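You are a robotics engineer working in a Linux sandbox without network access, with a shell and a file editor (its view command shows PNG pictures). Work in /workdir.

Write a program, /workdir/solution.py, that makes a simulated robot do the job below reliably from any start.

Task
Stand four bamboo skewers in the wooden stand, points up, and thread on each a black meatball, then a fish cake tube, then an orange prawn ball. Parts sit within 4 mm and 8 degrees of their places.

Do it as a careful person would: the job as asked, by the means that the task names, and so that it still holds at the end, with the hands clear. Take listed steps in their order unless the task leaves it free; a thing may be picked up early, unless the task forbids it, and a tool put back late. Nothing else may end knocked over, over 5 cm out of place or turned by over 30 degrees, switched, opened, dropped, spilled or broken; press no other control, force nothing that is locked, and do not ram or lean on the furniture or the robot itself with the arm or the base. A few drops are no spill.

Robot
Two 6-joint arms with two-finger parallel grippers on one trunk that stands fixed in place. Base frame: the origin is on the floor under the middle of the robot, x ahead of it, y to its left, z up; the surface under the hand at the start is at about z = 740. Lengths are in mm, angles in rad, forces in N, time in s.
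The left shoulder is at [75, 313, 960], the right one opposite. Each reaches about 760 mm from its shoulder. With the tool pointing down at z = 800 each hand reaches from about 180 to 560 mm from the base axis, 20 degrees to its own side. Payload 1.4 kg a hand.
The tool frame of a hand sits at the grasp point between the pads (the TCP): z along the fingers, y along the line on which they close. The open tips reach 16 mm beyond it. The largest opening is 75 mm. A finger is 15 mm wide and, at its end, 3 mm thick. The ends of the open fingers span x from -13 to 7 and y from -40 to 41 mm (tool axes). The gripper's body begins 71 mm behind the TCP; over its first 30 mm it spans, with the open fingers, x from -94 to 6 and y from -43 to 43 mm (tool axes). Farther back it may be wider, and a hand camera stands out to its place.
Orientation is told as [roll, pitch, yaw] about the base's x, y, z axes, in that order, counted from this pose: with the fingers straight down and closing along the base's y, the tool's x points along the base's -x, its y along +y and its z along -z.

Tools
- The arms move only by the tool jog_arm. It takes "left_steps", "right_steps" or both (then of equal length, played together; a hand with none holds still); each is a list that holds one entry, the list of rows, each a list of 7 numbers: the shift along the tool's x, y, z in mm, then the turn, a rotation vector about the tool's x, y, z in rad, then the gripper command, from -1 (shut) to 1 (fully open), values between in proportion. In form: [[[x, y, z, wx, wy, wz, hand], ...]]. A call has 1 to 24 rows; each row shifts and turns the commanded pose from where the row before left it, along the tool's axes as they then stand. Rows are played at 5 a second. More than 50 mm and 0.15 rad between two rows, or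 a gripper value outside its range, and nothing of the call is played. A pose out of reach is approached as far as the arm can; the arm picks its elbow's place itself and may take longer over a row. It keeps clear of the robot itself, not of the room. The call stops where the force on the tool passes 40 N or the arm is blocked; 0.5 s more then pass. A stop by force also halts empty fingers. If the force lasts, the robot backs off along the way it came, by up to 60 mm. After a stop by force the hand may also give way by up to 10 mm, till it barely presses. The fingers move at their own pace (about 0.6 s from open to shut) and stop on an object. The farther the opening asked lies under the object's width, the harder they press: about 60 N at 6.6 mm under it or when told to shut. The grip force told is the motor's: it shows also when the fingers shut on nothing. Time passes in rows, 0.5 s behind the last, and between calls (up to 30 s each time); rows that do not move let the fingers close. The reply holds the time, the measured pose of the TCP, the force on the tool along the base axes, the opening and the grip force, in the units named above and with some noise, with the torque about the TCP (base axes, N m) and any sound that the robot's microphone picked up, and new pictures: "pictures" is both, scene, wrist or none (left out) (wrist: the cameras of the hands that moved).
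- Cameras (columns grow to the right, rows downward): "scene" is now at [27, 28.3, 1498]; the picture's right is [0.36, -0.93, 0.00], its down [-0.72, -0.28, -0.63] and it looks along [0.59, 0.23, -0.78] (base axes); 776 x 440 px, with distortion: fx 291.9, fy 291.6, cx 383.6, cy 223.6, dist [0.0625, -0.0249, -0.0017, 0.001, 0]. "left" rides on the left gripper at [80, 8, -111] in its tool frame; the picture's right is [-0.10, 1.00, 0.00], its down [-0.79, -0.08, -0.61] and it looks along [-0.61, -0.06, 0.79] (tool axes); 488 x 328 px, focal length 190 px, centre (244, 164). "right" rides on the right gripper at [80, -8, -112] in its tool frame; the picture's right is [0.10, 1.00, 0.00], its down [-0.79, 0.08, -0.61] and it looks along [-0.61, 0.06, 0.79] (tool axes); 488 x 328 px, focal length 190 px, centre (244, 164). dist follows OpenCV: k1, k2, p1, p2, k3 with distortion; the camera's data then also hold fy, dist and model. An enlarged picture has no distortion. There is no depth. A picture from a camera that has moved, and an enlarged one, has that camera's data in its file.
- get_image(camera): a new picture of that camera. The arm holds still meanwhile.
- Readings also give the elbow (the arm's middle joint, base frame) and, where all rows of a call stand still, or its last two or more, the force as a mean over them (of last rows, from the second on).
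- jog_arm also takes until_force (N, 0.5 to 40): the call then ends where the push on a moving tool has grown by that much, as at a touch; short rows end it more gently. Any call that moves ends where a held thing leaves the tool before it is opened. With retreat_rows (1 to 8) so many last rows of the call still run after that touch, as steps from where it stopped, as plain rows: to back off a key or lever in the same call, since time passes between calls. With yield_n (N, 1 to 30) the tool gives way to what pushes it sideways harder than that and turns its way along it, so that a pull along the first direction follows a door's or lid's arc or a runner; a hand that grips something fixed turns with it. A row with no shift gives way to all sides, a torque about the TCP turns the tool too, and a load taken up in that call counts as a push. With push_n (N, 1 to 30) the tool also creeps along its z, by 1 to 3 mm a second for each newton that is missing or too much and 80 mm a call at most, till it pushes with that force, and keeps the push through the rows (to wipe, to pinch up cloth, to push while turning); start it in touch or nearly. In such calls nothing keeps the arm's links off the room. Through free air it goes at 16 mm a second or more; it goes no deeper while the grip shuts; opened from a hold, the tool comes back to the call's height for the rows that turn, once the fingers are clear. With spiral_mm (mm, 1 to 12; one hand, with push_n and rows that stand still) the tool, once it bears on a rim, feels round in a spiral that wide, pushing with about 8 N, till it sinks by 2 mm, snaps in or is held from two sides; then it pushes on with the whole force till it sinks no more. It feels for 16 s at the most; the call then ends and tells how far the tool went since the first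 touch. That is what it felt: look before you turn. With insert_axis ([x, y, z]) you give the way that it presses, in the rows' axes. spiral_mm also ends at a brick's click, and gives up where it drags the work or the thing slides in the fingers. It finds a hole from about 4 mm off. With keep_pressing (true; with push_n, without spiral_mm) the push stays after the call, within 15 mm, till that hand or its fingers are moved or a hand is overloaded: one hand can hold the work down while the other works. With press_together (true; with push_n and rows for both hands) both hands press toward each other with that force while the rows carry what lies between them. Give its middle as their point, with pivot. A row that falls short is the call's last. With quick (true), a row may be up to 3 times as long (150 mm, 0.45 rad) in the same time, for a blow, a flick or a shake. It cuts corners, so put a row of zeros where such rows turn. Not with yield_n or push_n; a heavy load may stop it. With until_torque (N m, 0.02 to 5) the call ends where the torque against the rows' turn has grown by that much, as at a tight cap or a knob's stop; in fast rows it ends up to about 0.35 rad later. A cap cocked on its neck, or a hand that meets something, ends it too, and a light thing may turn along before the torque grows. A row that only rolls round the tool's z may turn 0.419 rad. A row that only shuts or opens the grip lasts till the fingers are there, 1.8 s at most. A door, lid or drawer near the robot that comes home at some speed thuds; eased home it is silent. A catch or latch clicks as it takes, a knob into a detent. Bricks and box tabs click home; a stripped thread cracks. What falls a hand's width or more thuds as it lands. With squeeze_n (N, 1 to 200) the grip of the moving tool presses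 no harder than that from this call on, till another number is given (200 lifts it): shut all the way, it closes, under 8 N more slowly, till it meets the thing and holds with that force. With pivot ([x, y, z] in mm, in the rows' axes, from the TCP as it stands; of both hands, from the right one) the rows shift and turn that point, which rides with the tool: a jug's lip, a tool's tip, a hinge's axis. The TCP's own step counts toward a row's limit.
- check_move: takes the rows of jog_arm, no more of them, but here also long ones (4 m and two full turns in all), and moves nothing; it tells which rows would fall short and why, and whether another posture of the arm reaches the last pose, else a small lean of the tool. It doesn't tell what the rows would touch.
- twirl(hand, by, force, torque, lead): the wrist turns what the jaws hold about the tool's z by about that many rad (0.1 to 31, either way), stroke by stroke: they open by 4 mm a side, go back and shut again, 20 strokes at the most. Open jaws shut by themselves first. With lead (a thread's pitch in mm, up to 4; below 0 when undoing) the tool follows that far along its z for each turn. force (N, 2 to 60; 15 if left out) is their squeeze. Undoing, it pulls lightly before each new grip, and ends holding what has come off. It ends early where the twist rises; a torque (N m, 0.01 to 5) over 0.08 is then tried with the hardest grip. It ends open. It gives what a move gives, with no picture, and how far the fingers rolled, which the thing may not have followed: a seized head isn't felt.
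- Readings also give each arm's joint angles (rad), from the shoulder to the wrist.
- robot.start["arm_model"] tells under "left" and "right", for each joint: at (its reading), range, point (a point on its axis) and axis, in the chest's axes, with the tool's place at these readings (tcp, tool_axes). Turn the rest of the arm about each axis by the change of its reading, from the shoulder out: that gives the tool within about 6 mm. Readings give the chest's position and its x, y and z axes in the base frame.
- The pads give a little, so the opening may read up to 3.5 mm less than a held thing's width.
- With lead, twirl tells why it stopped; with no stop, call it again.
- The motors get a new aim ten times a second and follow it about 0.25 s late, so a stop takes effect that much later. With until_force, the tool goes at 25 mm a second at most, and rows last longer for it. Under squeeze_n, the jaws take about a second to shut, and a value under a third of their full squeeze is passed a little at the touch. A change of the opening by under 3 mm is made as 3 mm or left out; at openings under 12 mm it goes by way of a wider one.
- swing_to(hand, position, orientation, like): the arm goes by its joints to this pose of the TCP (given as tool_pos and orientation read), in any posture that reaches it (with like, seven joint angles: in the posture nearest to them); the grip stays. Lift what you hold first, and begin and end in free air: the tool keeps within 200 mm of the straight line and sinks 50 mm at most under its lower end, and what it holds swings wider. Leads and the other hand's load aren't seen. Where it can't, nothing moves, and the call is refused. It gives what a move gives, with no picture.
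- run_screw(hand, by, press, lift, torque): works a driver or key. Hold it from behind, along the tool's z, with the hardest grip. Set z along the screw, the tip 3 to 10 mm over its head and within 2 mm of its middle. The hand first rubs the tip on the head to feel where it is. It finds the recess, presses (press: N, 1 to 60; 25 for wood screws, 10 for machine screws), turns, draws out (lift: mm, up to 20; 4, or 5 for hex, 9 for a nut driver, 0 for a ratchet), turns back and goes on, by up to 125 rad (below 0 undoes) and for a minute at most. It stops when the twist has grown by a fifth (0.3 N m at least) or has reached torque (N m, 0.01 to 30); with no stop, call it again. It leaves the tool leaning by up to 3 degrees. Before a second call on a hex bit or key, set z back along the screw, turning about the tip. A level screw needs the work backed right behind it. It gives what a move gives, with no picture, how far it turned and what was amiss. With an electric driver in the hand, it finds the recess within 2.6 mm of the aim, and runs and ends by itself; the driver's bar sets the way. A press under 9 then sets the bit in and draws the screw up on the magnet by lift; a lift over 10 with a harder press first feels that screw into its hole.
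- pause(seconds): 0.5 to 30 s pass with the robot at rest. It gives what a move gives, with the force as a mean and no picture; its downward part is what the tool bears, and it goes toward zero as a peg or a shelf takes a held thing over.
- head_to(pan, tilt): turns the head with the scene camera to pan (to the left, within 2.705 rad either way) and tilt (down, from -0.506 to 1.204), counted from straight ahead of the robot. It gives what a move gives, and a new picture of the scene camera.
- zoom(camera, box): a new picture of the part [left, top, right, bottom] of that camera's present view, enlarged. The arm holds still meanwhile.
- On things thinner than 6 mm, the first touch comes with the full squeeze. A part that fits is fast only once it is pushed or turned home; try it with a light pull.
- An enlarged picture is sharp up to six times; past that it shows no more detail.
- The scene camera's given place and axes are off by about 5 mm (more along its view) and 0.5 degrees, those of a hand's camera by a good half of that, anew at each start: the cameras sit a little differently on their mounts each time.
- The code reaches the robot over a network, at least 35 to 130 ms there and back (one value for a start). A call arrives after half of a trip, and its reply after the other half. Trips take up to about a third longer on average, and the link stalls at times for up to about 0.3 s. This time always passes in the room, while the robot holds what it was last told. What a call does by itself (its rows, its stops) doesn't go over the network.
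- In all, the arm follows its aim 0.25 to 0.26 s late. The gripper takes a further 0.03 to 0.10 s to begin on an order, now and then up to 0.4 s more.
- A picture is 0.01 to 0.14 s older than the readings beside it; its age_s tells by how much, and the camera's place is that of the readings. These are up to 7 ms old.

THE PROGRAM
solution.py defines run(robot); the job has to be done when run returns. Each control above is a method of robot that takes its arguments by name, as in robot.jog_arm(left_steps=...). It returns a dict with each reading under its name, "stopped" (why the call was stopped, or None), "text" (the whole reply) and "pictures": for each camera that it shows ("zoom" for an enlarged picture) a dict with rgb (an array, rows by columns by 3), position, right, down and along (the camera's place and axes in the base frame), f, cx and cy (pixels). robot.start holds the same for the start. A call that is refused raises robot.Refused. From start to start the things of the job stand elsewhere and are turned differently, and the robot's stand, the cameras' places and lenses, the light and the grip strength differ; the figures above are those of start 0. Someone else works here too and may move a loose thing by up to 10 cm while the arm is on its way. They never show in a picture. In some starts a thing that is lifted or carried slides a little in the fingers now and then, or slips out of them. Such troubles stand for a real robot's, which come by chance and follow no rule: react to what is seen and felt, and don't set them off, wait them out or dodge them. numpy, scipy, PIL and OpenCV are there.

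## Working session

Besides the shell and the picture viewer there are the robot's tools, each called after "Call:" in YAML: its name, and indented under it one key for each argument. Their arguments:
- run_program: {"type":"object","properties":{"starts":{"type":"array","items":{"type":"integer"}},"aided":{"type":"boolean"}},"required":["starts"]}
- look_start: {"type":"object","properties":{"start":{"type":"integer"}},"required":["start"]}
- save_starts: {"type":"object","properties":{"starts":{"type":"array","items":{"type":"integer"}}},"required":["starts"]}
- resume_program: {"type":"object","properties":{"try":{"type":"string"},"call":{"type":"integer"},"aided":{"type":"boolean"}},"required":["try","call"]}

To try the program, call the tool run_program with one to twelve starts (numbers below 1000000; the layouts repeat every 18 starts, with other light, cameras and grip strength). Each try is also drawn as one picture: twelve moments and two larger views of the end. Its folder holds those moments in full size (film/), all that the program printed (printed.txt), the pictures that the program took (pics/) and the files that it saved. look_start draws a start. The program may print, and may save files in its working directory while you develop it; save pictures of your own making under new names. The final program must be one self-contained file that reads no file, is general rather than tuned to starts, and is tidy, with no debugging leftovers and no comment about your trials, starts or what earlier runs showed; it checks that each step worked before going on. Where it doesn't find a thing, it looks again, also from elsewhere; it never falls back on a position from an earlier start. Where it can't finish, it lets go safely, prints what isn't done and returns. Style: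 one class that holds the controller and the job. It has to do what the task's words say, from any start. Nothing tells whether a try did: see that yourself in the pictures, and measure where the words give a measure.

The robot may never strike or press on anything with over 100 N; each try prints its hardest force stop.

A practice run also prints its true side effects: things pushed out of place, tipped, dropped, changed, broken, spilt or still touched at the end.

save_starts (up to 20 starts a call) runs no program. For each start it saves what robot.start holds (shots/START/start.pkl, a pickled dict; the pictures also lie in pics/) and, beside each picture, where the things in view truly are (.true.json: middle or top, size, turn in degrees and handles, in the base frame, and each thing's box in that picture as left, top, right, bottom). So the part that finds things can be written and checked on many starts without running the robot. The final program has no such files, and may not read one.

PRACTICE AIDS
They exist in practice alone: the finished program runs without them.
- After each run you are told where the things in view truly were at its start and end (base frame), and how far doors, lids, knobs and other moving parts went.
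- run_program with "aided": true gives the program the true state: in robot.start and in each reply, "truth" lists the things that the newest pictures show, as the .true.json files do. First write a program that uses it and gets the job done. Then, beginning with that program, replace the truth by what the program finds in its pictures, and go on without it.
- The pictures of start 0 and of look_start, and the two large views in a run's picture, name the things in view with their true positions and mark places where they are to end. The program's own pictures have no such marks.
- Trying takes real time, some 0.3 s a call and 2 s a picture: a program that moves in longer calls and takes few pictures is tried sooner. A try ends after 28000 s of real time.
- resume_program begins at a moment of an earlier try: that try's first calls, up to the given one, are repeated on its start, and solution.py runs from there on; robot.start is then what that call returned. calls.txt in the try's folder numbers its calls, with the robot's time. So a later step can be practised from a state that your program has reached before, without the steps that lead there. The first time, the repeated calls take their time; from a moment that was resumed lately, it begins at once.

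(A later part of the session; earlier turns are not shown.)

```bash
cd /workdir && ls -la . src dev runs && cat dev/build.sh && cat src/00_head.py src/01_const.py
```

```text
.:
total 112
drwxr-xr-x  9 agent agent  4096 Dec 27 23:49 .
drwxr-xr-x 22 root  root   4096 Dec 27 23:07 ..
drwxr-xr-x  2 agent agent  4096 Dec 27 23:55 __pycache__
drwxr-xr-x  2 agent agent  4096 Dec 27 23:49 dev
-rw-r--r--  1 agent agent 34893 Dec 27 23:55 main.py
drwxr-xr-x  2 agent agent  4096 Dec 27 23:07 pics
drwxr-xr-x 15 agent agent  4096 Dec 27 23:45 runs
drwxr-xr-x 20 agent agent  4096 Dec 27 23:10 shots
-rw-r--r--  1 agent agent 34893 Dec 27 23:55 solution.py
drwxr-xr-x  2 agent agent  4096 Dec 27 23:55 src
drwxr-xr-x  3 agent agent  4096 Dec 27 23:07 start0
-rw-r--r--  1 agent agent   646 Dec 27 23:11 survey.py

dev:
total 44
drwxr-xr-x 2 agent agent 4096 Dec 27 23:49 .
drwxr-xr-x 9 agent agent 4096 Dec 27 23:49 ..
-rw-r--r-- 1 agent agent 2514 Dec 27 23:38 ba.py
-rw-r--r-- 1 agent agent 2099 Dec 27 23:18 base.py
-rwxr-xr-x 1 agent agent  154 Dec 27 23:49 build.sh
-rw-r--r-- 1 agent agent 2549 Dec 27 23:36 fitk.py
-rw-r--r-- 1 agent agent 1685 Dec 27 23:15 kin.py
-rw-r--r-- 1 agent agent  640 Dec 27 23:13 mont.py
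-rw-r--r-- 1 agent agent 2820 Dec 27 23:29 pnp.py
-rw-r--r-- 1 agent agent 3090 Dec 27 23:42 pnp2.py
-rw-r--r-- 1 agent agent 3729 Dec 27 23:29 vis.py

runs:
total 60
drwxr-xr-x 15 agent agent 4096 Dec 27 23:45 .
drwxr-xr-x  9 agent agent 4096 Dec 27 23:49 ..
drwxr-xr-x  3 agent agent 4096 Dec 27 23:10 002_start1
drwxr-xr-x  4 agent agent 4096 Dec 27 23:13 003_start1
drwxr-xr-x  4 agent agent 4096 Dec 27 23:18 004_start1
drwxr-xr-x  4 agent agent 4096 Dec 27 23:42 005_start1
drwxr-xr-x  4 agent agent 4096 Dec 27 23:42 005_start2
drwxr-xr-x  4 agent agent 4096 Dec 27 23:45 006_start0
drwxr-xr-x  4 agent agent 4096 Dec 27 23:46 006_start13
drwxr-xr-x  4 agent agent 4096 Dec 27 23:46 006_start16
drwxr-xr-x  4 agent agent 4096 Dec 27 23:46 006_start17
drwxr-xr-x  4 agent agent 4096 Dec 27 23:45 006_start3
drwxr-xr-x  4 agent agent 4096 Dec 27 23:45 006_start4
drwxr-xr-x  4 agent agent 4096 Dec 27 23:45 006_start6
drwxr-xr-x  4 agent agent 4096 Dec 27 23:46 006_start9

src:
total 52
drwxr-xr-x 2 agent agent  4096 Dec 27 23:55 .
drwxr-xr-x 9 agent agent  4096 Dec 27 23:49 ..
-rw-r--r-- 1 agent agent  1219 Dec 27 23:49 00_head.py
-rw-r--r-- 1 agent agent  1243 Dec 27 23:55 01_const.py
-rw-r--r-- 1 agent agent  7875 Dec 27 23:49 10_geom.py
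-rw-r--r-- 1 agent agent 11416 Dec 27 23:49 20_arm.py
-rw-r--r-- 1 agent agent 13140 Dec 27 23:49 30_see.py
#!/bin/bash
# build.sh [extra files appended]
cd /workdir; cat src/[0-9]*.py > main.py; cat main.py "$@" > solution.py; python3 -m py_compile solution.py
"""Stand four skewers in the wooden stand and thread a meatball, a tube and a prawn ball on each.

Lengths are in mm and angles in rad; poses are 4 x 4 matrices in the base frame.
The arm's readings are several degrees off, so every hand picture is matched to the edges of
the stand, holder and board, and a Kalman filter learns each arm's errors from the matches.
"""
from types import SimpleNamespace as Record

import cv2
import numpy as np
from scipy.ndimage import map_coordinates
from scipy.optimize import least_squares
from scipy.spatial.transform import Rotation

DEG = np.pi / 180
UP = np.array([0.0, 0.0, 1.0])
TOOL_DOWN = np.diag([-1.0, 1.0, -1.0])
JOINTS = [0, 1, 3, 4, 5, 6]

# The kit. Boxes are (low corner, high corner) about their own middle, with z over the floor.
TABLE_Z = 740.0
BOARD_Z = 750.0
STAND = np.array([[-44.9, -115.0, 751.9], [44.9, 115.0, 787.5]])
LABEL = np.array([[-37.15, -50.25, 788.15], [-18.85, 50.25, 788.15]])
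HOLDER = np.array([[-14.0, -79.8, 750.3], [14.0, 79.8, 785.7]])
BOARD = np.array([[-159.0, -359.0, TABLE_Z], [158.6, 359.0, 749.7]])
BOARD_FROM_HOLDER = np.array([-110.0, 300.2, 0.0])
STAND_SLOTS = (75.0, 25.0, -25.0, -75.0)
HOLDER_SLOTS = (-59.8, -19.8, 20.2, 60.2)

# The arms.
FULL_OPENING = 75.0
STRAIGHT_ELBOW = 0.24
JOINT_LAG = np.array([0.007, 0.021, 0.013, 0.014, 0.007, 0.009])
LINK_WEIGHTS = np.array([13.7, 9.8, 4.4, 3.9, 6.9])
SLACK = np.array([0.14, 0.05, 0.02, 0.02, 0.1, 0.07]) * DEG
PLAY_WIDTH = 0.003

# An arm's errors, six of each: joint offsets, sag per N m, gear slack, the shoulder's pose,
# what is left at the present place, and the camera's mount.
LOCAL = slice(24, 30)
ERROR_MEAN = np.r_[np.zeros(12), -SLACK, np.zeros(18)]
ERROR_SPREAD = np.r_[np.array([1.2, 1.2, 1.2, 2.2, 2.5, 4.0]) * DEG,
                     np.array([0.01, 0.08, 0.1, 0.4, 1.2, 0.3]) * DEG,
                     np.full(6, 0.04 * DEG),
                     8, 8, 8, np.array([0.7, 1.3, 0.7]) * DEG,
                     0.45, 0.45, 0.4, np.full(3, 0.08 * DEG),
                     3, 3, 3, np.full(3, 0.35 * DEG)]

# The hand in its tool frame: convex pieces by their corners. A finger's y counts from its pad.
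FINGER = np.array([[-8, 0, 16], [3, 0, 16], [-8, 3, 16], [3, 3, 16],
                   [-94, 0, -68], [7, 0, -68], [-94, 8, -68], [7, 42, -68]], float)
PALM = np.array([[x, y, z] for x in (-94, 8) for y in (-46, 46) for z in (-101, -66)], float)
SCENE_SPREAD = np.r_[5, 5, 8, np.full(3, 0.5 * DEG)]
```

```bash
cd /workdir && cat src/10_geom.py src/20_arm.py
```

```text
def unit(v):
    v = np.asarray(v, float)
    return v / np.maximum(np.linalg.norm(v, axis=-1, keepdims=True), 1e-12)


def turn(vector):
    return Rotation.from_rotvec(vector).as_matrix()


def turn_vector(axes):
    return Rotation.from_matrix(axes).as_rotvec()


def turn_onto(a, b):
    """The least rotation that takes the unit vector a to b."""
    normal = np.cross(a, b)
    return turn(unit(normal) * np.arctan2(np.linalg.norm(normal), np.dot(a, b)))


def pose(position=(0, 0, 0), axes=None):
    matrix = np.eye(4)
    matrix[:3, 3] = position
    if axes is not None:
        matrix[:3, :3] = axes
    return matrix


def inverse(matrix):
    return np.linalg.inv(matrix)


def carry(matrix, points):
    return np.asarray(points, float) @ matrix[:3, :3].T + matrix[:3, 3]


def shifted(matrix, shift):
    return pose(matrix[:3, 3] + shift, matrix[:3, :3])


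def nudged(matrix, step):
    """The pose shifted by step[:3] and turned about its own origin by step[3:]."""
    return pose(matrix[:3, 3] + step[:3], turn(step[3:6]) @ matrix[:3, :3])


def difference(to, origin):
    """The step that nudges origin to the other pose."""
    spin = turn_vector(to[..., :3, :3] @ np.swapaxes(origin[..., :3, :3], -1, -2))
    return np.concatenate([to[..., :3, 3] - origin[..., :3, 3], spin], -1)


def flat_pose(x, y, yaw):
    return pose((x, y, 0), turn(UP * yaw))


def tool_axes(heading, tilt):
    """Axes of a tool that leans from straight down by tilt, towards heading."""
    return turn(UP * heading) @ turn([0, -tilt, 0]) @ TOOL_DOWN


def corners(box):
    return np.array([[box[i, 0], box[j, 1], box[k, 2]] for i in (0, 1) for j in (0, 1) for k in (0, 1)])


def box_distance(box, points):
    outside = np.maximum(box[0] - points, points - box[1])
    return np.linalg.norm(np.maximum(outside, 0), axis=-1) + np.minimum(outside.max(-1), 0)


def spaced(a, b, step):
    count = max(2, int(np.linalg.norm(np.subtract(b, a)) / step))
    return a + np.subtract(b, a) * (np.arange(count)[:, None] + 0.5) / count


def with_pose(view, matrix):
    return Record(**{**vars(view), "pose": matrix})


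def project(view, points):
    local = (np.asarray(points, float) - view.pose[:3, 3]) @ view.pose[:3, :3]
    depth = np.maximum(local[..., 2:], 1e-3)
    return view.centre + view.f * local[..., :2] / depth


def rays(view, pixels):
    flat = (np.asarray(pixels, float) - view.centre) / view.f
    return unit(np.concatenate([flat, np.ones_like(flat[..., :1])], -1) @ view.pose[:3, :3].T)


def at_height(view, pixels, z):
    ray = rays(view, pixels)
    return view.pose[:3, 3] + ray * (z - view.pose[2, 3]) / ray[..., 2:]


def in_picture(view, pixels, margin=2.0):
    size = np.array(view.rgb.shape[1::-1])
    return np.all((pixels > margin) & (pixels < size - margin), -1)


def sample(image, pixels):
    where = [pixels[..., 1] - 0.5, pixels[..., 0] - 0.5]
    if image.ndim == 2:
        return map_coordinates(image, where, order=1, mode="nearest")
    return np.stack([sample(image[..., k], pixels) for k in range(image.shape[2])], -1)


def blurred(image, sigma):
    return cv2.GaussianBlur(np.asarray(image, np.float32), (0, 0), sigma)


def hues(rgb):
    """How much redder than green, and how much greener than blue, a colour is."""
    red, green, blue = np.moveaxis(rgb + 3.0, -1, 0)
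    return (red - green) / (red + green), (green - blue) / (green + blue)


def peak(strength, offsets, width):
    """Place and height of the strongest peak in each row; a peak at a row's end has height 0."""
    best = strength.argmax(1)
    height = strength.max(1)
    weight = np.maximum(strength - 0.6 * height[:, None], 0) * (np.abs(offsets - offsets[best, None]) < width)
    place = (weight * offsets).sum(1) / (weight.sum(1) + 1e-9)
    return place, height * (best > 0) * (best < len(offsets) - 1)


def find_steps(image, pixels, normals, reach, half=0.5):
    """The strongest rise of the image (or change of a colour image) along each normal."""
    offsets = np.arange(-reach, reach + half / 4, half / 2)
    across = np.arange(-reach - half, reach + half * 1.25, half / 2)[:len(offsets) + 4]
    profile = sample(image, pixels[:, None] + normals[:, None] * across[:, None])
    rise = profile[:, 4:] - profile[:, :-4]
    place, height = peak(np.linalg.norm(rise, axis=-1) if rise.ndim == 3 else rise, offsets, 3.2 * half)
    return pixels + normals * place[:, None], height


def picture_normals(view, points, directions, outward):
    """Pixels of points on edges, and the edges' normals in the picture on the outward side."""
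    pixels = project(view, points)
    along = unit(project(view, points + 0.2 * directions) - pixels)
    normals = along[:, ::-1] * [-1, 1]
    side = np.sum((project(view, points + 0.2 * outward) - pixels) * normals, -1)
    return pixels, normals * np.where(side < 0, -1, 1)[:, None]


def box_outline(box, eye, step):
    """Points, directions and outward vectors along the edges that bound a box seen from eye."""
    points, directions, outward = [], [], []
    for axis in range(3):
        a, b = [k for k in range(3) if k != axis]
        if box[1, axis] <= box[0, axis]:
            continue
        for i in (0, 1):
            for j in (0, 1):
                if ((eye[a] - box[i, a]) * (2 * i - 1) > 0) == ((eye[b] - box[j, b]) * (2 * j - 1) > 0):
                    continue
                ends, out = box.copy(), np.zeros(3)
                ends[:, a], ends[:, b] = box[i, a], box[j, b]
                out[a], out[b] = 2 * i - 1, 2 * j - 1
                line = spaced(ends[0], ends[1], step)
                points.append(line)
                directions.append(np.tile(np.eye(3)[axis], (len(line), 1)))
                outward.append(np.tile(out, (len(line), 1)))
    return np.vstack(points), np.vstack(directions), np.vstack(outward)


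def rim_outline(box, sides, step):
    """The same along chosen sides (near, right, far, left) of a box's top."""
    loop = [[box[i, 0], box[j, 1], box[1, 2]] for i, j in ((0, 1), (0, 0), (1, 0), (1, 1), (0, 1))]
    lines = [(spaced(np.array(loop[k]), loop[k + 1], step), unit(np.subtract(loop[k + 1], loop[k]))) for k in sides]
    directions = np.vstack([np.tile(direction, (len(line), 1)) for line, direction in lines])
    return np.vstack([line for line, _ in lines]), directions, np.cross(directions, UP)


def hidden_by_box(box, place, eye, points):
    """Which points lie behind the box at that place, seen from eye."""
    origin = carry(inverse(place), eye)
    ray = carry(inverse(place), points) - origin
    ray = np.where(np.abs(ray) < 1e-9, 1e-9, ray)
    crossings = (box[:, None] - origin) / ray
    enter, leave = crossings.min(0).max(-1), crossings.max(0).min(-1)
    return (enter < leave) & (enter < 1) & (leave > 0)


def paint_hull(mask, pixels, grow=0):
    hull = cv2.convexHull(np.clip(np.round(pixels - 0.5), -20000, 20000).astype(np.int32))
    cv2.fillConvexPoly(mask, hull, 1)
    if grow >= 1:
        cv2.polylines(mask, [hull], True, 1, int(2 * grow))


def robust_fit(residuals, spread, scale):
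    """Gauss-Newton with outliers weighted down; returns the parameters and their covariance.

    residuals(x) gives errors in standard deviations; spread is a square root of the prior
    covariance of x, whose prior mean is 0.
    """
    size = spread.shape[1]
    z = np.zeros(size)
    for _ in range(6):
        errors = residuals(spread @ z)
        slope = np.stack([residuals(spread @ (z + 0.01 * e)) - errors for e in np.eye(size)], 1) / 0.01
        weight = 1 / (1 + (errors / scale) ** 2)
        normal = slope.T @ (slope * weight[:, None]) + np.eye(size)
        step = np.linalg.solve(normal, slope.T @ (weight * errors) + z)
        z -= step
        if np.abs(slope @ step).max(initial=0) < 0.02 * np.min(scale):
            break
    return spread @ z, spread @ np.linalg.inv(normal) @ spread.T


class Trouble(Exception):
    """A step did not work."""


class SkewerJob:
    # ------------------------------------------------------------------ arms and their errors

    def __init__(self, robot):
        self.robot = robot
        self.reply = robot.start
        self.random = np.random.default_rng(0)
        self.arms = [self.describe_arm("left", 1), self.describe_arm("right", -1)]
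        self.left, self.right = self.arms
        self.stand = self.holder = self.board = self.scene_fix = None
        self.parts, self.skewers, self.clutter = [], [], np.zeros((0, 3))

    def describe_arm(self, name, side):
        start = self.robot.start
        model = start["arm_model"][name]
        chest = pose(start["chest position"], np.transpose(start["chest axes"]))
        arm = Record(name=name, side=side, at=np.array(model["at"])[JOINTS], range=np.array(model["range"])[JOINTS],
                     points=carry(chest, np.array(model["point"])[JOINTS]),
                     axes=unit(np.array(model["axis"])[JOINTS] @ chest[:3, :3].T),
                     home=chest @ pose(model["tcp"], turn(turn_vector(np.transpose(model["tool_axes"])))))
        arm.twists = np.zeros((6, 4, 4))
        arm.twists[:, :3, :3] = np.cross(np.eye(3), arm.axes[:, None])
        arm.twists[:, :3, 3] = np.cross(arm.points, arm.axes)
        arm.q, arm.play = arm.at.copy(), np.zeros(6)
        arm.errors, arm.covariance = ERROR_MEAN.copy(), np.diag(ERROR_SPREAD ** 2)
        arm.lag = np.outer([-1, 1], JOINT_LAG)
        arm.read = arm.command = self.read_pose(arm, start)
        arm.mount = inverse(arm.read) @ self.view_of(start["pictures"][name]).pose
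        arm.tool_fix, arm.grip, arm.width, arm.load = np.eye(4), 1.0, FULL_OPENING, None
        return arm

    @staticmethod
    def read_pose(arm, reply):
        axes = Rotation.from_euler("xyz", reply[arm.name + "_orientation"]).as_matrix() @ TOOL_DOWN
        return pose(reply[arm.name + "_tool_pos"], axes)

    @staticmethod
    def chain(arm, q):
        """The tool's pose and the joints' points and axes, for one or many sets of joint angles."""
        angle = (q - arm.at)[..., None, None]
        steps = np.eye(4) + np.sin(angle) * arm.twists + (1 - np.cos(angle)) * (arm.twists @ arm.twists)
        frames = [steps[..., 0, :, :]]
        for joint in range(1, 6):
            frames.append(frames[-1] @ steps[..., joint, :, :])
        frames = np.stack(frames, -3)
        points = (frames[..., :3, :3] @ arm.points[..., None])[..., 0] + frames[..., :3, 3]
        return frames[..., 5, :, :] @ arm.home, points, (frames[..., :3, :3] @ arm.axes[..., None])[..., 0]

    @staticmethod
    def jacobian(point, points, axes):
        return np.swapaxes(np.concatenate([np.cross(axes, point[..., None, :] - points), axes], -1), -1, -2)

    def solve(self, arm, targets, q=None):
        """Joint angles for tool poses, and how far (rad) they stay from a limit or a straight elbow."""
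        targets = np.asarray(targets)
        if q is None:
            q = np.tile([0.0, 0.7, 1.3, 0.3, np.pi / 2, 0.0], targets.shape[:-2] + (1,))
            out = carry(pose(-arm.points[0]), targets[..., :3, 3] - 150 * targets[..., :3, 2])
            q[..., 0] = np.arctan2(out[..., 1], out[..., 0]) * np.sign(arm.axes[0, 2])
        weights = np.array([1, 1, 1, 200, 200, 200.0])
        for _ in range(25):
            tool, points, axes = self.chain(arm, q)
            error = difference(targets, tool) * weights
            if np.abs(error).max() < 0.02:
                break
            slope = self.jacobian(tool[..., :3, 3], points, axes) * weights[:, None]
            across = np.swapaxes(slope, -1, -2)
            step = np.linalg.solve(across @ slope + 20 * np.eye(6), across @ error[..., None])[..., 0]
            q = q + step * np.minimum(1, 0.4 / np.maximum(np.abs(step).max(-1, keepdims=True), 1e-9))
            q[..., 2] = np.maximum(q[..., 2], STRAIGHT_ELBOW + 0.03)
        margin = np.minimum(q - arm.range[:, 0], arm.range[:, 1] - q).min(-1)
        margin = np.minimum(margin, (q[..., 2] - STRAIGHT_ELBOW) / 2)
        return q, np.where(np.abs(error).max(-1) < 0.5, margin, -1.0)

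    def bend(self, arm, q, play, errors):
        """What takes the read pose of the camera at these joint angles to its true pose."""
        offset, sag, slack, base, local, mount = errors.reshape(6, 6)
        tool, points, axes = self.chain(arm, q)
        weights = np.vstack([(points[1] + points[2]) / 2, (points[2] + points[3]) / 2, points[4], points[5],
                             carry(tool, [-40, 0, -85])])
        torque = [axes[j] @ np.cross(LINK_WEIGHTS[max(j - 1, 0):] @ (weights[max(j - 1, 0):] - points[j]), -UP) / 1000
                  for j in range(6)]
        bent = self.chain(arm, q + offset + sag * torque + slack * play)[0]
        shoulder = pose(arm.points[0])
        bent = nudged(nudged(shoulder, base) @ inverse(shoulder) @ bent, local)
        return bent @ arm.mount @ nudged(np.eye(4), mount) @ inverse(tool @ arm.mount)

    def tool(self, arm):
        """The true pose of the tool, as well as it is known."""
        return self.bend(arm, arm.q, arm.play, arm.errors) @ arm.read @ arm.tool_fix

    def joints_for(self, arm, target, q=None):
        """The joint readings at which the tool truly has the target pose, and their margin."""
        q, margin = self.solve(arm, target, q)
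        for _ in range(2):
            fix = self.bend(arm, q, np.clip(arm.play + (q - arm.q) / PLAY_WIDTH, -1, 1), arm.errors)
            q, margin = self.solve(arm, inverse(fix) @ target @ inverse(arm.tool_fix), q)
        return q, margin

    def take_readings(self, reply):
        self.reply = reply
        for arm in self.arms:
            arm.width = reply[arm.name + "_gripper_width"]
            self.follow(arm, self.read_pose(arm, reply), np.array(reply[arm.name + "_joint angles"])[JOINTS])

    def follow(self, arm, read, seed):
        """Take a new read pose; the part of the error that is local fades with the way gone."""
        q = self.solve(arm, read, seed)[0]
        step = difference(read, arm.read)
        keep = np.exp(-(np.linalg.norm(step[:3]) + 200 * np.linalg.norm(step[3:])) / 120)
        fade = np.ones(36)
        fade[LOCAL] = keep
        arm.errors = arm.errors * fade
        arm.covariance = arm.covariance * np.outer(fade, fade) + np.diag((1 - fade ** 2) * ERROR_SPREAD ** 2)
        arm.play = np.clip(arm.play + (q - arm.q) / PLAY_WIDTH, -1, 1)
        arm.q, arm.read = q, read

    # ------------------------------------------------------------------ motion

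    def play_rows(self, arm, commands, rest=0, **options):
        """Send the arm through commanded poses. Returns whether it ran to the end."""
        poses, last = [], arm.command
        for command in commands:
            step = difference(command, last)
            count = int(max(np.linalg.norm(step[:3]) / 45, np.linalg.norm(step[3:]) / 0.14)) + 1
            poses += [nudged(last, step * k / count) for k in range(1, count + 1)]
            last = command
        poses += [last] * rest
        for first in range(0, len(poses), 24):
            rows = []
            for command in poses[first:first + 24]:
                step = inverse(arm.command) @ command
                rows.append([*np.round(step[:3, 3], 4).tolist(), *np.round(turn_vector(step[:3, :3]), 6).tolist(), arm.grip])
                arm.command = command
            self.take_readings(self.robot.jog_arm(**{arm.name + "_steps": [rows]}, **options))
            if self.reply["stopped"] or np.linalg.norm(arm.read[:3, 3] - arm.command[:3, 3]) > 45:
                arm.command = arm.read
                return False
        return True

    def drive(self, arm, path, rest=1, **options):
        """Move through joint angles, commanding each joint ahead by what its friction costs."""
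        lead = self.solve(arm, arm.command, arm.q)[0] - arm.q
        last, commands, sense = arm.q, [], np.zeros(6)
        for q in path:
            moving = np.abs(q - last) > 0.0007
            sense = np.where(moving, np.sign(q - last), sense)
            wanted = np.where(sense > 0, arm.lag[1], np.where(sense < 0, arm.lag[0], lead))
            if not commands and np.abs(wanted - lead).max() > 0.008:
                commands.append(last + lead + 0.75 * (wanted - lead))
            last = np.where(moving, q, last)
            commands.append(last + wanted)
        commands = np.clip(commands, arm.range[:, 0] + 0.01, arm.range[:, 1] - 0.01)
        commands[:, 2] = np.maximum(commands[:, 2], STRAIGHT_ELBOW + 0.05)
        offset = arm.command @ inverse(self.chain(arm, arm.q + lead)[0])
        done = self.play_rows(arm, list(offset @ self.chain(arm, commands)[0]), rest, **options)
        if done:
            for joint in np.flatnonzero(sense):
                side = int(sense[joint] > 0)
                arm.lag[side, joint] += 0.5 * np.clip(commands[-1, joint] - arm.q[joint] - arm.lag[side, joint], -0.02, 0.02)
        return done

    def line(self, arm, target, step):
        """Joint readings along the straight way to a true pose, and their least margin."""
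        end, _ = self.joints_for(arm, target)
        here = self.chain(arm, arm.q)[0]
        way = difference(self.chain(arm, end)[0], here)
        count = int(max(np.linalg.norm(way[:3]) / step, np.linalg.norm(way[3:]) / (step / 280))) + 1
        share = np.arange(1, count + 1) / count
        path, margin = self.solve(arm, [nudged(here, way * s) for s in share], arm.q + np.outer(share, end - arm.q))
        return path, margin.min()

    def glide(self, arm, target, step=30.0, **options):
        """Move the tool straight to a true pose, step mm a row."""
        path, margin = self.line(arm, target, step)
        if margin < 0.01:
            raise Trouble(f"the {arm.name} hand can't reach {np.round(target[:3, 3])}")
        return self.drive(arm, path, **options)

    def settle(self, arm, target, point=(0, 0, 0), across=0.5, height=1.0, lean=1.2 * DEG, tries=6):
        """Bring a point of the tool to where the target pose puts it; the wrist makes the small steps."""
        for attempt in range(tries + 1):
            tool = self.tool(arm)
            error = np.r_[carry(target, point) - carry(tool, point), difference(target, tool)[3:]]
            allowed = np.array([across, across, height, lean, lean, 2 * lean])
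            if np.all(np.abs(error) <= allowed):
                return True
            if attempt == tries:
                return False
            _, points, axes = self.chain(arm, arm.q)
            slope = self.jacobian(carry(arm.read, point), points, axes) / allowed[:, None]
            error = error / allowed
            for joints in ([3], [4], [3, 4], [3, 4, 5], [2, 3, 4], [1, 3, 4], [1, 2, 3, 4], [0, 1, 2, 3, 4, 5]):
                step = np.zeros(6)
                step[joints] = np.linalg.lstsq(slope[:, joints], error, rcond=None)[0]
                if np.abs(error - slope @ step).max() < 0.6 and np.abs(step).max() < 0.06:
                    break
            step += np.where(np.abs(step) > 0.0007, SLACK * (np.clip(arm.play + step / PLAY_WIDTH, -1, 1) - arm.play), 0)
            self.drive(arm, [arm.q + step])

    def set_opening(self, arm, opening, **options):
        arm.grip = float(np.clip(2 * opening / FULL_OPENING - 1, -1, 1))
        self.play_rows(arm, [], 1, **options)
```

```bash
cd /workdir && cat src/30_see.py; cat /tmp/t1.py
```

```text
    # ------------------------------------------------------------------ pictures

    @staticmethod
    def view_of(picture):
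        axes = turn(turn_vector(np.transpose([picture["right"], picture["down"], picture["along"]])))
        return Record(rgb=np.asarray(picture["rgb"], np.float32), pose=pose(picture["position"], axes), f=picture["f"],
                      centre=np.array([picture["cx"], picture["cy"]], float), hidden=None, white=np.ones(3))

    def enlarge(self, camera, whole, middle, half_width):
        """An enlarged picture about a pixel of the camera's whole view."""
        size = np.array(whole.rgb.shape[1::-1], float)
        half = size * min(half_width / size[0], 0.5)
        middle = np.clip(middle, half, size - half)
        box = [int(round(v)) for v in (*(middle - half), *(middle + half))]
        return self.view_of(self.robot.zoom(camera=camera, box=box)["pictures"]["zoom"])

    def scene_view(self, point, half_width):
        """The scene camera's picture of so many mm to each side of a point."""
        whole = with_pose(self.scene, self.scene.pose @ self.scene_fix)
        distance = np.linalg.norm(point - whole.pose[:3, 3])
        view = self.enlarge("scene", whole, project(whole, point), whole.f * half_width / distance)
        view.pose = view.pose @ self.scene_fix
        view.white = self.scene.white
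        return view

    def as_hand_view(self, arm, view):
        self.follow(arm, view.pose @ inverse(arm.mount), arm.q)
        view.read = view.pose
        view.pose = self.bend(arm, arm.q, arm.play, arm.errors) @ view.read
        view.hidden = self.hand_mask(arm, view)
        return view

    def hand_mask(self, arm, view, grow=3.0):
        """The part of a hand camera's picture that its own hand covers."""
        mask = np.zeros(view.rgb.shape[:2], np.uint8)
        own = with_pose(view, inverse(arm.tool_fix) @ arm.mount)
        for piece in self.hand_pieces(arm.width)[:3]:
            paint_hull(mask, project(own, piece), grow * view.f / 140)
        return mask

    @staticmethod
    def hand_pieces(opening):
        finger = FINGER + [0, opening / 2, 0]
        return [finger, finger * [1, -1, 1], PALM]

    def look(self, arm):
        """Take the hand camera's whole picture and learn from it where the hand is."""
        view = self.as_hand_view(arm, self.view_of(self.robot.get_image(camera=arm.name)["pictures"][arm.name]))
        view.matched = self.locate_hand(arm, view)
        arm.whole = view
        return view

    def look_closely(self, arm, point, half_width):
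        """The hand camera's picture of so many mm to each side of a point."""
        whole = with_pose(arm.whole, self.tool(arm) @ inverse(arm.tool_fix) @ arm.mount)
        depth = (point - whole.pose[:3, 3]) @ whole.pose[:3, 2]
        view = self.enlarge(arm.name, whole, project(whole, point), max(whole.f * half_width / depth, 40))
        view.white = arm.whole.white
        return self.as_hand_view(arm, view)

    def fixture_edges(self, view, step=4.0):
        """Edge points of stand, holder and board that the view shows, with normals to the brighter side."""
        eye, groups = view.pose[:3, 3], []
        stand = box_outline(STAND, carry(inverse(self.stand), eye), step)
        holder = box_outline(HOLDER, carry(inverse(self.holder), eye), step)
        board_eye = carry(inverse(self.board), eye)
        sides = [2] + [1] * int(board_eye[1] > BOARD[0, 1] + 40) + [3] * int(board_eye[1] < BOARD[1, 1] - 40)
        for body, place, outline, sign in ((0, self.stand, stand, 1), (0, self.stand, rim_outline(LABEL, range(4), step), -1),
                                           (1, self.holder, holder, 1), (2, self.board, rim_outline(BOARD, sides, 2 * step), -1)):
            points = carry(place, outline[0])
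            pixels, normals = picture_normals(view, points, outline[1] @ place[:3, :3].T, outline[2] @ place[:3, :3].T)
            seen = in_picture(view, pixels, 3) & ((points - eye) @ view.pose[:3, 2] > 20)
            grown = np.array([[-3.0], [3.0]])
            if body > 0:
                seen &= ~hidden_by_box(STAND + grown, self.stand, eye, points)
            if body > 1:
                seen &= ~hidden_by_box(HOLDER + grown, self.holder, eye, points)
            if view.hidden is not None:
                seen &= sample(view.hidden.astype(np.float32), pixels) == 0
            groups.append((points[seen], pixels[seen], sign * normals[seen], np.full(seen.sum(), body)))
        return [np.concatenate(column) for column in zip(*groups)]

    def match_fixtures(self, view, reach):
        """Fixture edge points, where the picture shows them, normals, bodies, and the share found."""
        points, pixels, normals, bodies = self.fixture_edges(view)
        light = view.rgb[..., 1:].mean(-1)
        light = blurred((light / max(np.median(light), 1.0)) ** 1.5, 0.7)
        found, height = find_steps(light, pixels, normals, reach)
        good = height > 0.035
        return points[good], found[good], normals[good], bodies[good], len(points)

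    def rough_hand_pose(self, view, spread):
        """Search for the camera pose that lays the stand and holder on their colours."""
        red, yellow = hues(blurred(view.rgb, 1.0) / view.white)
        free = 1 - view.hidden
        brown = blurred((2.0 * ((red > 0.1) & (yellow > 0.08)) - 1) * free, 1.5)
        green = blurred((2.0 * (red < -0.1) - 1) * free, 1.5)
        top = np.mgrid[-41:42:8, -112:113:8, 788:789].reshape(3, -1).T
        around = box_outline(STAND + [[-4], [4]], carry(inverse(self.stand), view.pose[:3, 3]), 6)[0]
        marks = [(brown, 1.0, carry(self.stand, top[box_distance(LABEL, top) > 3])),
                 (brown, -1.0, carry(self.stand, around)),
                 (brown, -0.3, carry(self.stand, spaced(np.array([-34, -48, 788]), [-34, 48, 788], 6))),
                 (green, 0.4, carry(self.holder, np.mgrid[-12:13:8, -76:77:8, 780:781].reshape(3, -1).T))]

        def score(step):
            moved = with_pose(view, nudged(view.pose, step))
            return sum(weight * np.mean(sample(image, pixels) * in_picture(view, pixels))
                       for image, weight, pixels in ((i, w, project(moved, p)) for i, w, p in marks))

        mean, covariance = np.zeros(6), spread @ spread.T
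        for _ in range(14):
            steps = self.random.multivariate_normal(mean, covariance, 120)
            best = steps[np.argsort([-score(step) for step in steps])[:18]]
            covariance = 0.7 * (best - mean).T @ (best - mean) / len(best) + 0.3 * covariance
            mean = best.mean(0)
        return mean

    def locate_hand(self, arm, view):
        """Match the fixtures in a hand picture and update the arm's errors. Returns whether it matched."""
        prior = view.pose
        slope = np.stack([difference(self.bend(arm, arm.q, arm.play, arm.errors + 0.01 * step) @ view.read, prior)
                          for step in np.diag(ERROR_SPREAD)], 1) / (0.01 * ERROR_SPREAD)
        expected = slope @ arm.covariance @ slope.T + np.diag([0.1, 0.1, 0.1, 0.0004, 0.0004, 0.0004]) ** 2
        spread = np.linalg.cholesky(expected)
        doubt = view.f * np.sqrt(np.trace(expected[3:, 3:]) + np.trace(expected[:3, :3]) / 250 ** 2)
        view.white = self.white_of(view)
        step = self.rough_hand_pose(view, spread) if doubt > 2.5 else np.zeros(6)
        for reach in (5, 3, 2, 1.5) if doubt > 1.2 else (3, 2, 1.5):
            points, found, normals, _, total = self.match_fixtures(with_pose(view, nudged(prior, step)), reach)
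            if len(points) < 30:
                return False
            noise = 0.2 * np.sqrt(max(len(points) / 40, 1))

            def errors(x, start=step):
                return np.sum((project(with_pose(view, nudged(prior, start + x)), points) - found) * normals, -1) / noise

            scale = reach / 5 / noise
            step = step + robust_fit(errors, 3 * spread, scale)[0]
        near = np.abs(errors(0, step)) * noise < 0.6
        points, found, normals = points[near], found[near], normals[near]
        if len(points) < max(30, 0.45 * total):
            return False
        step, left = robust_fit(lambda x: errors(x, 0), spread, 1e3)
        if step @ np.linalg.solve(expected, step) > 60:
            return False
        gain = arm.covariance @ slope.T @ np.linalg.inv(expected)
        arm.errors = arm.errors + gain @ step
        arm.covariance = arm.covariance - gain @ (expected - left) @ gain.T
        view.pose = self.bend(arm, arm.q, arm.play, arm.errors) @ view.read
        return True

    @staticmethod
    def white_of(view):
        """The colour cast of a picture, from its brighter and nearly grey pixels."""
        pixels = blurred(view.rgb, 1.5)[::3, ::3].reshape(-1, 3)
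        red, yellow = hues(pixels)
        grey = pixels[(np.abs(red) < 0.09) & (np.abs(yellow) < 0.13) & (pixels[:, 1] > np.percentile(pixels[:, 1], 50))]
        colour = np.median((grey + 1) / (grey[:, 1:2] + 1), 0) if len(grey) else np.ones(3)
        return colour

    # ------------------------------------------------------------------ the fixtures

    def find_block(self, view, mask, box):
        """The flat pose of the patch in the mask that best has this box's size, or None."""
        mask = cv2.morphologyEx(mask.astype(np.uint8), cv2.MORPH_OPEN, np.ones((3, 3)))
        size, best = box[1] - box[0], None
        for contour in cv2.findContours(mask, cv2.RETR_EXTERNAL, cv2.CHAIN_APPROX_NONE)[0]:
            pixels = contour[:, 0] + 0.5
            if len(pixels) < 30 or rays(view, pixels)[:, 2].max() > -0.3:
                continue
            ground = at_height(view, pixels, box[:, 2].mean())
            middle, sides, angle = cv2.minAreaRect(ground[:, :2].astype(np.float32))
            yaw = angle * DEG + (np.pi / 2 if sides[0] > sides[1] else 0)
            sight = np.r_[middle, box[:, 2].mean()] - view.pose[:3, 3]
            depth = size[0] + size[2] * abs(sight[0] / sight[2])
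            misfit = abs(max(sides) / size[1] - 1) + abs(min(sides) / depth - 1)
            if misfit < 0.5 and (best is None or misfit < best[0]):
                best = misfit, flat_pose(*middle, (yaw + np.pi / 2) % np.pi - np.pi / 2)

    def fit_fixtures(self, views, reaches, camera_spread):
        """Fit the scene camera's pose and the places of stand, holder and board to their edges."""
        spread = np.diag(np.r_[camera_spread, [20, 20, 0.1] * 3])
        for reach in reaches:
            matches = [self.match_fixtures(view, reach) for view in views]
            places = [self.stand, self.holder, self.board]
            total = difference(self.scene_fix, np.eye(4))

            def moved(x):
                return [nudged(place, np.r_[x[k:k + 2], 0, 0, 0, x[k + 2]]) for place, k in zip(places, (6, 9, 12))]

            def errors(x):
                changes = np.array([new @ inverse(old) for new, old in zip(moved(x), places)])
                rows = []
                for view, (points, found, normals, bodies, _) in zip(views, matches):
                    points = (changes[bodies, :3, :3] @ points[..., None])[..., 0] + changes[bodies, :3, 3]
                    seen = project(with_pose(view, view.pose @ nudged(np.eye(4), x[:6])), points)
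                    rows.append(np.sum((seen - found) * normals, -1) / 0.8)
                return np.r_[np.concatenate(rows), np.repeat((total + x[:6]) / SCENE_SPREAD / 5, 25)]

            x = robust_fit(errors, spread, reach / 4)[0]
            self.stand, self.holder, self.board = moved(x)
            self.scene_fix = self.scene_fix @ nudged(np.eye(4), x[:6])
            for view in views:
                view.pose = view.pose @ nudged(np.eye(4), x[:6])
        return np.sum(np.abs(errors(x)[:-150]) < 1) / sum(match[4] for match in matches)

    def find_fixtures(self):
        for pan, tilt in ((0.0, 0.95), (0.3, 0.9), (-0.3, 0.9), (0.0, 0.7)):
            self.scene = self.view_of(self.robot.head_to(pan=pan, tilt=tilt)["pictures"]["scene"])
            self.scene_fix = np.eye(4)
            view = self.scene_view(at_height(self.scene, self.scene.centre, BOARD_Z), 600)
            view.white = self.scene.white = self.white_of(view)
            red, yellow = hues(blurred(view.rgb, 1.0) / view.white)
            self.stand = self.find_block(view, (red > 0.1) & (yellow > 0.1), STAND)
            self.holder = self.find_block(view, red < -0.1, HOLDER)
            if self.stand is None or self.holder is None:
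                continue
            self.board = self.holder @ pose(BOARD_FROM_HOLDER)
            self.fit_fixtures([view], (6, 4, 2), SCENE_SPREAD)
            self.board = self.holder @ pose(BOARD_FROM_HOLDER)
            self.fit_fixtures([view], (8, 4, 2), SCENE_SPREAD)
            views = [view, self.scene_view(carry(self.stand, [0, 0, 780]), 170),
                     self.scene_view(carry(self.holder, [0, 0, 800]), 170)]
            if self.fit_fixtures(views, (5, 3, 2, 2), SCENE_SPREAD) > 0.6:
                return
        raise Trouble("the stand and the skewer holder were not found")

import sys; sys.path.insert(0,'/workdir')
from main import *
import pickle,time
np.set_printoptions(precision=2,suppress=True,linewidth=220)
for run in ['005_start1','005_start2']:
    st,log,pics=pickle.load(open(f'/workdir/runs/{run}/data.pkl','rb'));out=pickle.load(open(f'/workdir/runs/{run}/pnp2.pkl','rb'))
    class R:
        start=st
        def head_to(s,**k): return {'pictures':{'scene':pics[0][2]}}
        def zoom(s,**k): return {'pictures':{'zoom':pics[s.n.pop(0)][2]}}
    r=R();r.n=[4,1,2];j=SkewerJob(r);t=time.time();j.find_fixtures()
    print(time.time()-t,[difference(p,np.eye(4))[[0,1,5]]*[1,1,57.3] for p in (j.stand,j.holder,j.board)],difference(j.scene_fix,np.eye(4))*[1,1,1,57.3,57.3,57.3])
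    W=j.stand@inverse(flat_pose(477,60,0)); byi={i:(p,o) for (h,i,p),o in zip(pics[5:],out)}
    for h in ('right','left'):
      arm=getattr(j,h);n=0
      for i,l in enumerate(log):
        if l['h']!=h or l['tag']!='view': continue
        j.take_readings(l);p,o=byi[i];t=time.time()
        if n==0 and j.fixture_edges(j.as_hand_view(arm,j.view_of(p)))[3].tolist().count(0)<170: continue
        v=j.as_hand_view(arm,j.view_of(p));pr=v.pose;ok=j.locate_hand(arm,v);T=W@pose(o['p'],o['R']);n+=1
        if n<10 or not ok: print(h,n,ok,'pred',difference(v.pose,pr)*[1,1,1,57.3,57.3,57.3],'vs pnp',difference(v.pose,T)[:3],'%.2fs'%(time.time()-t))
```

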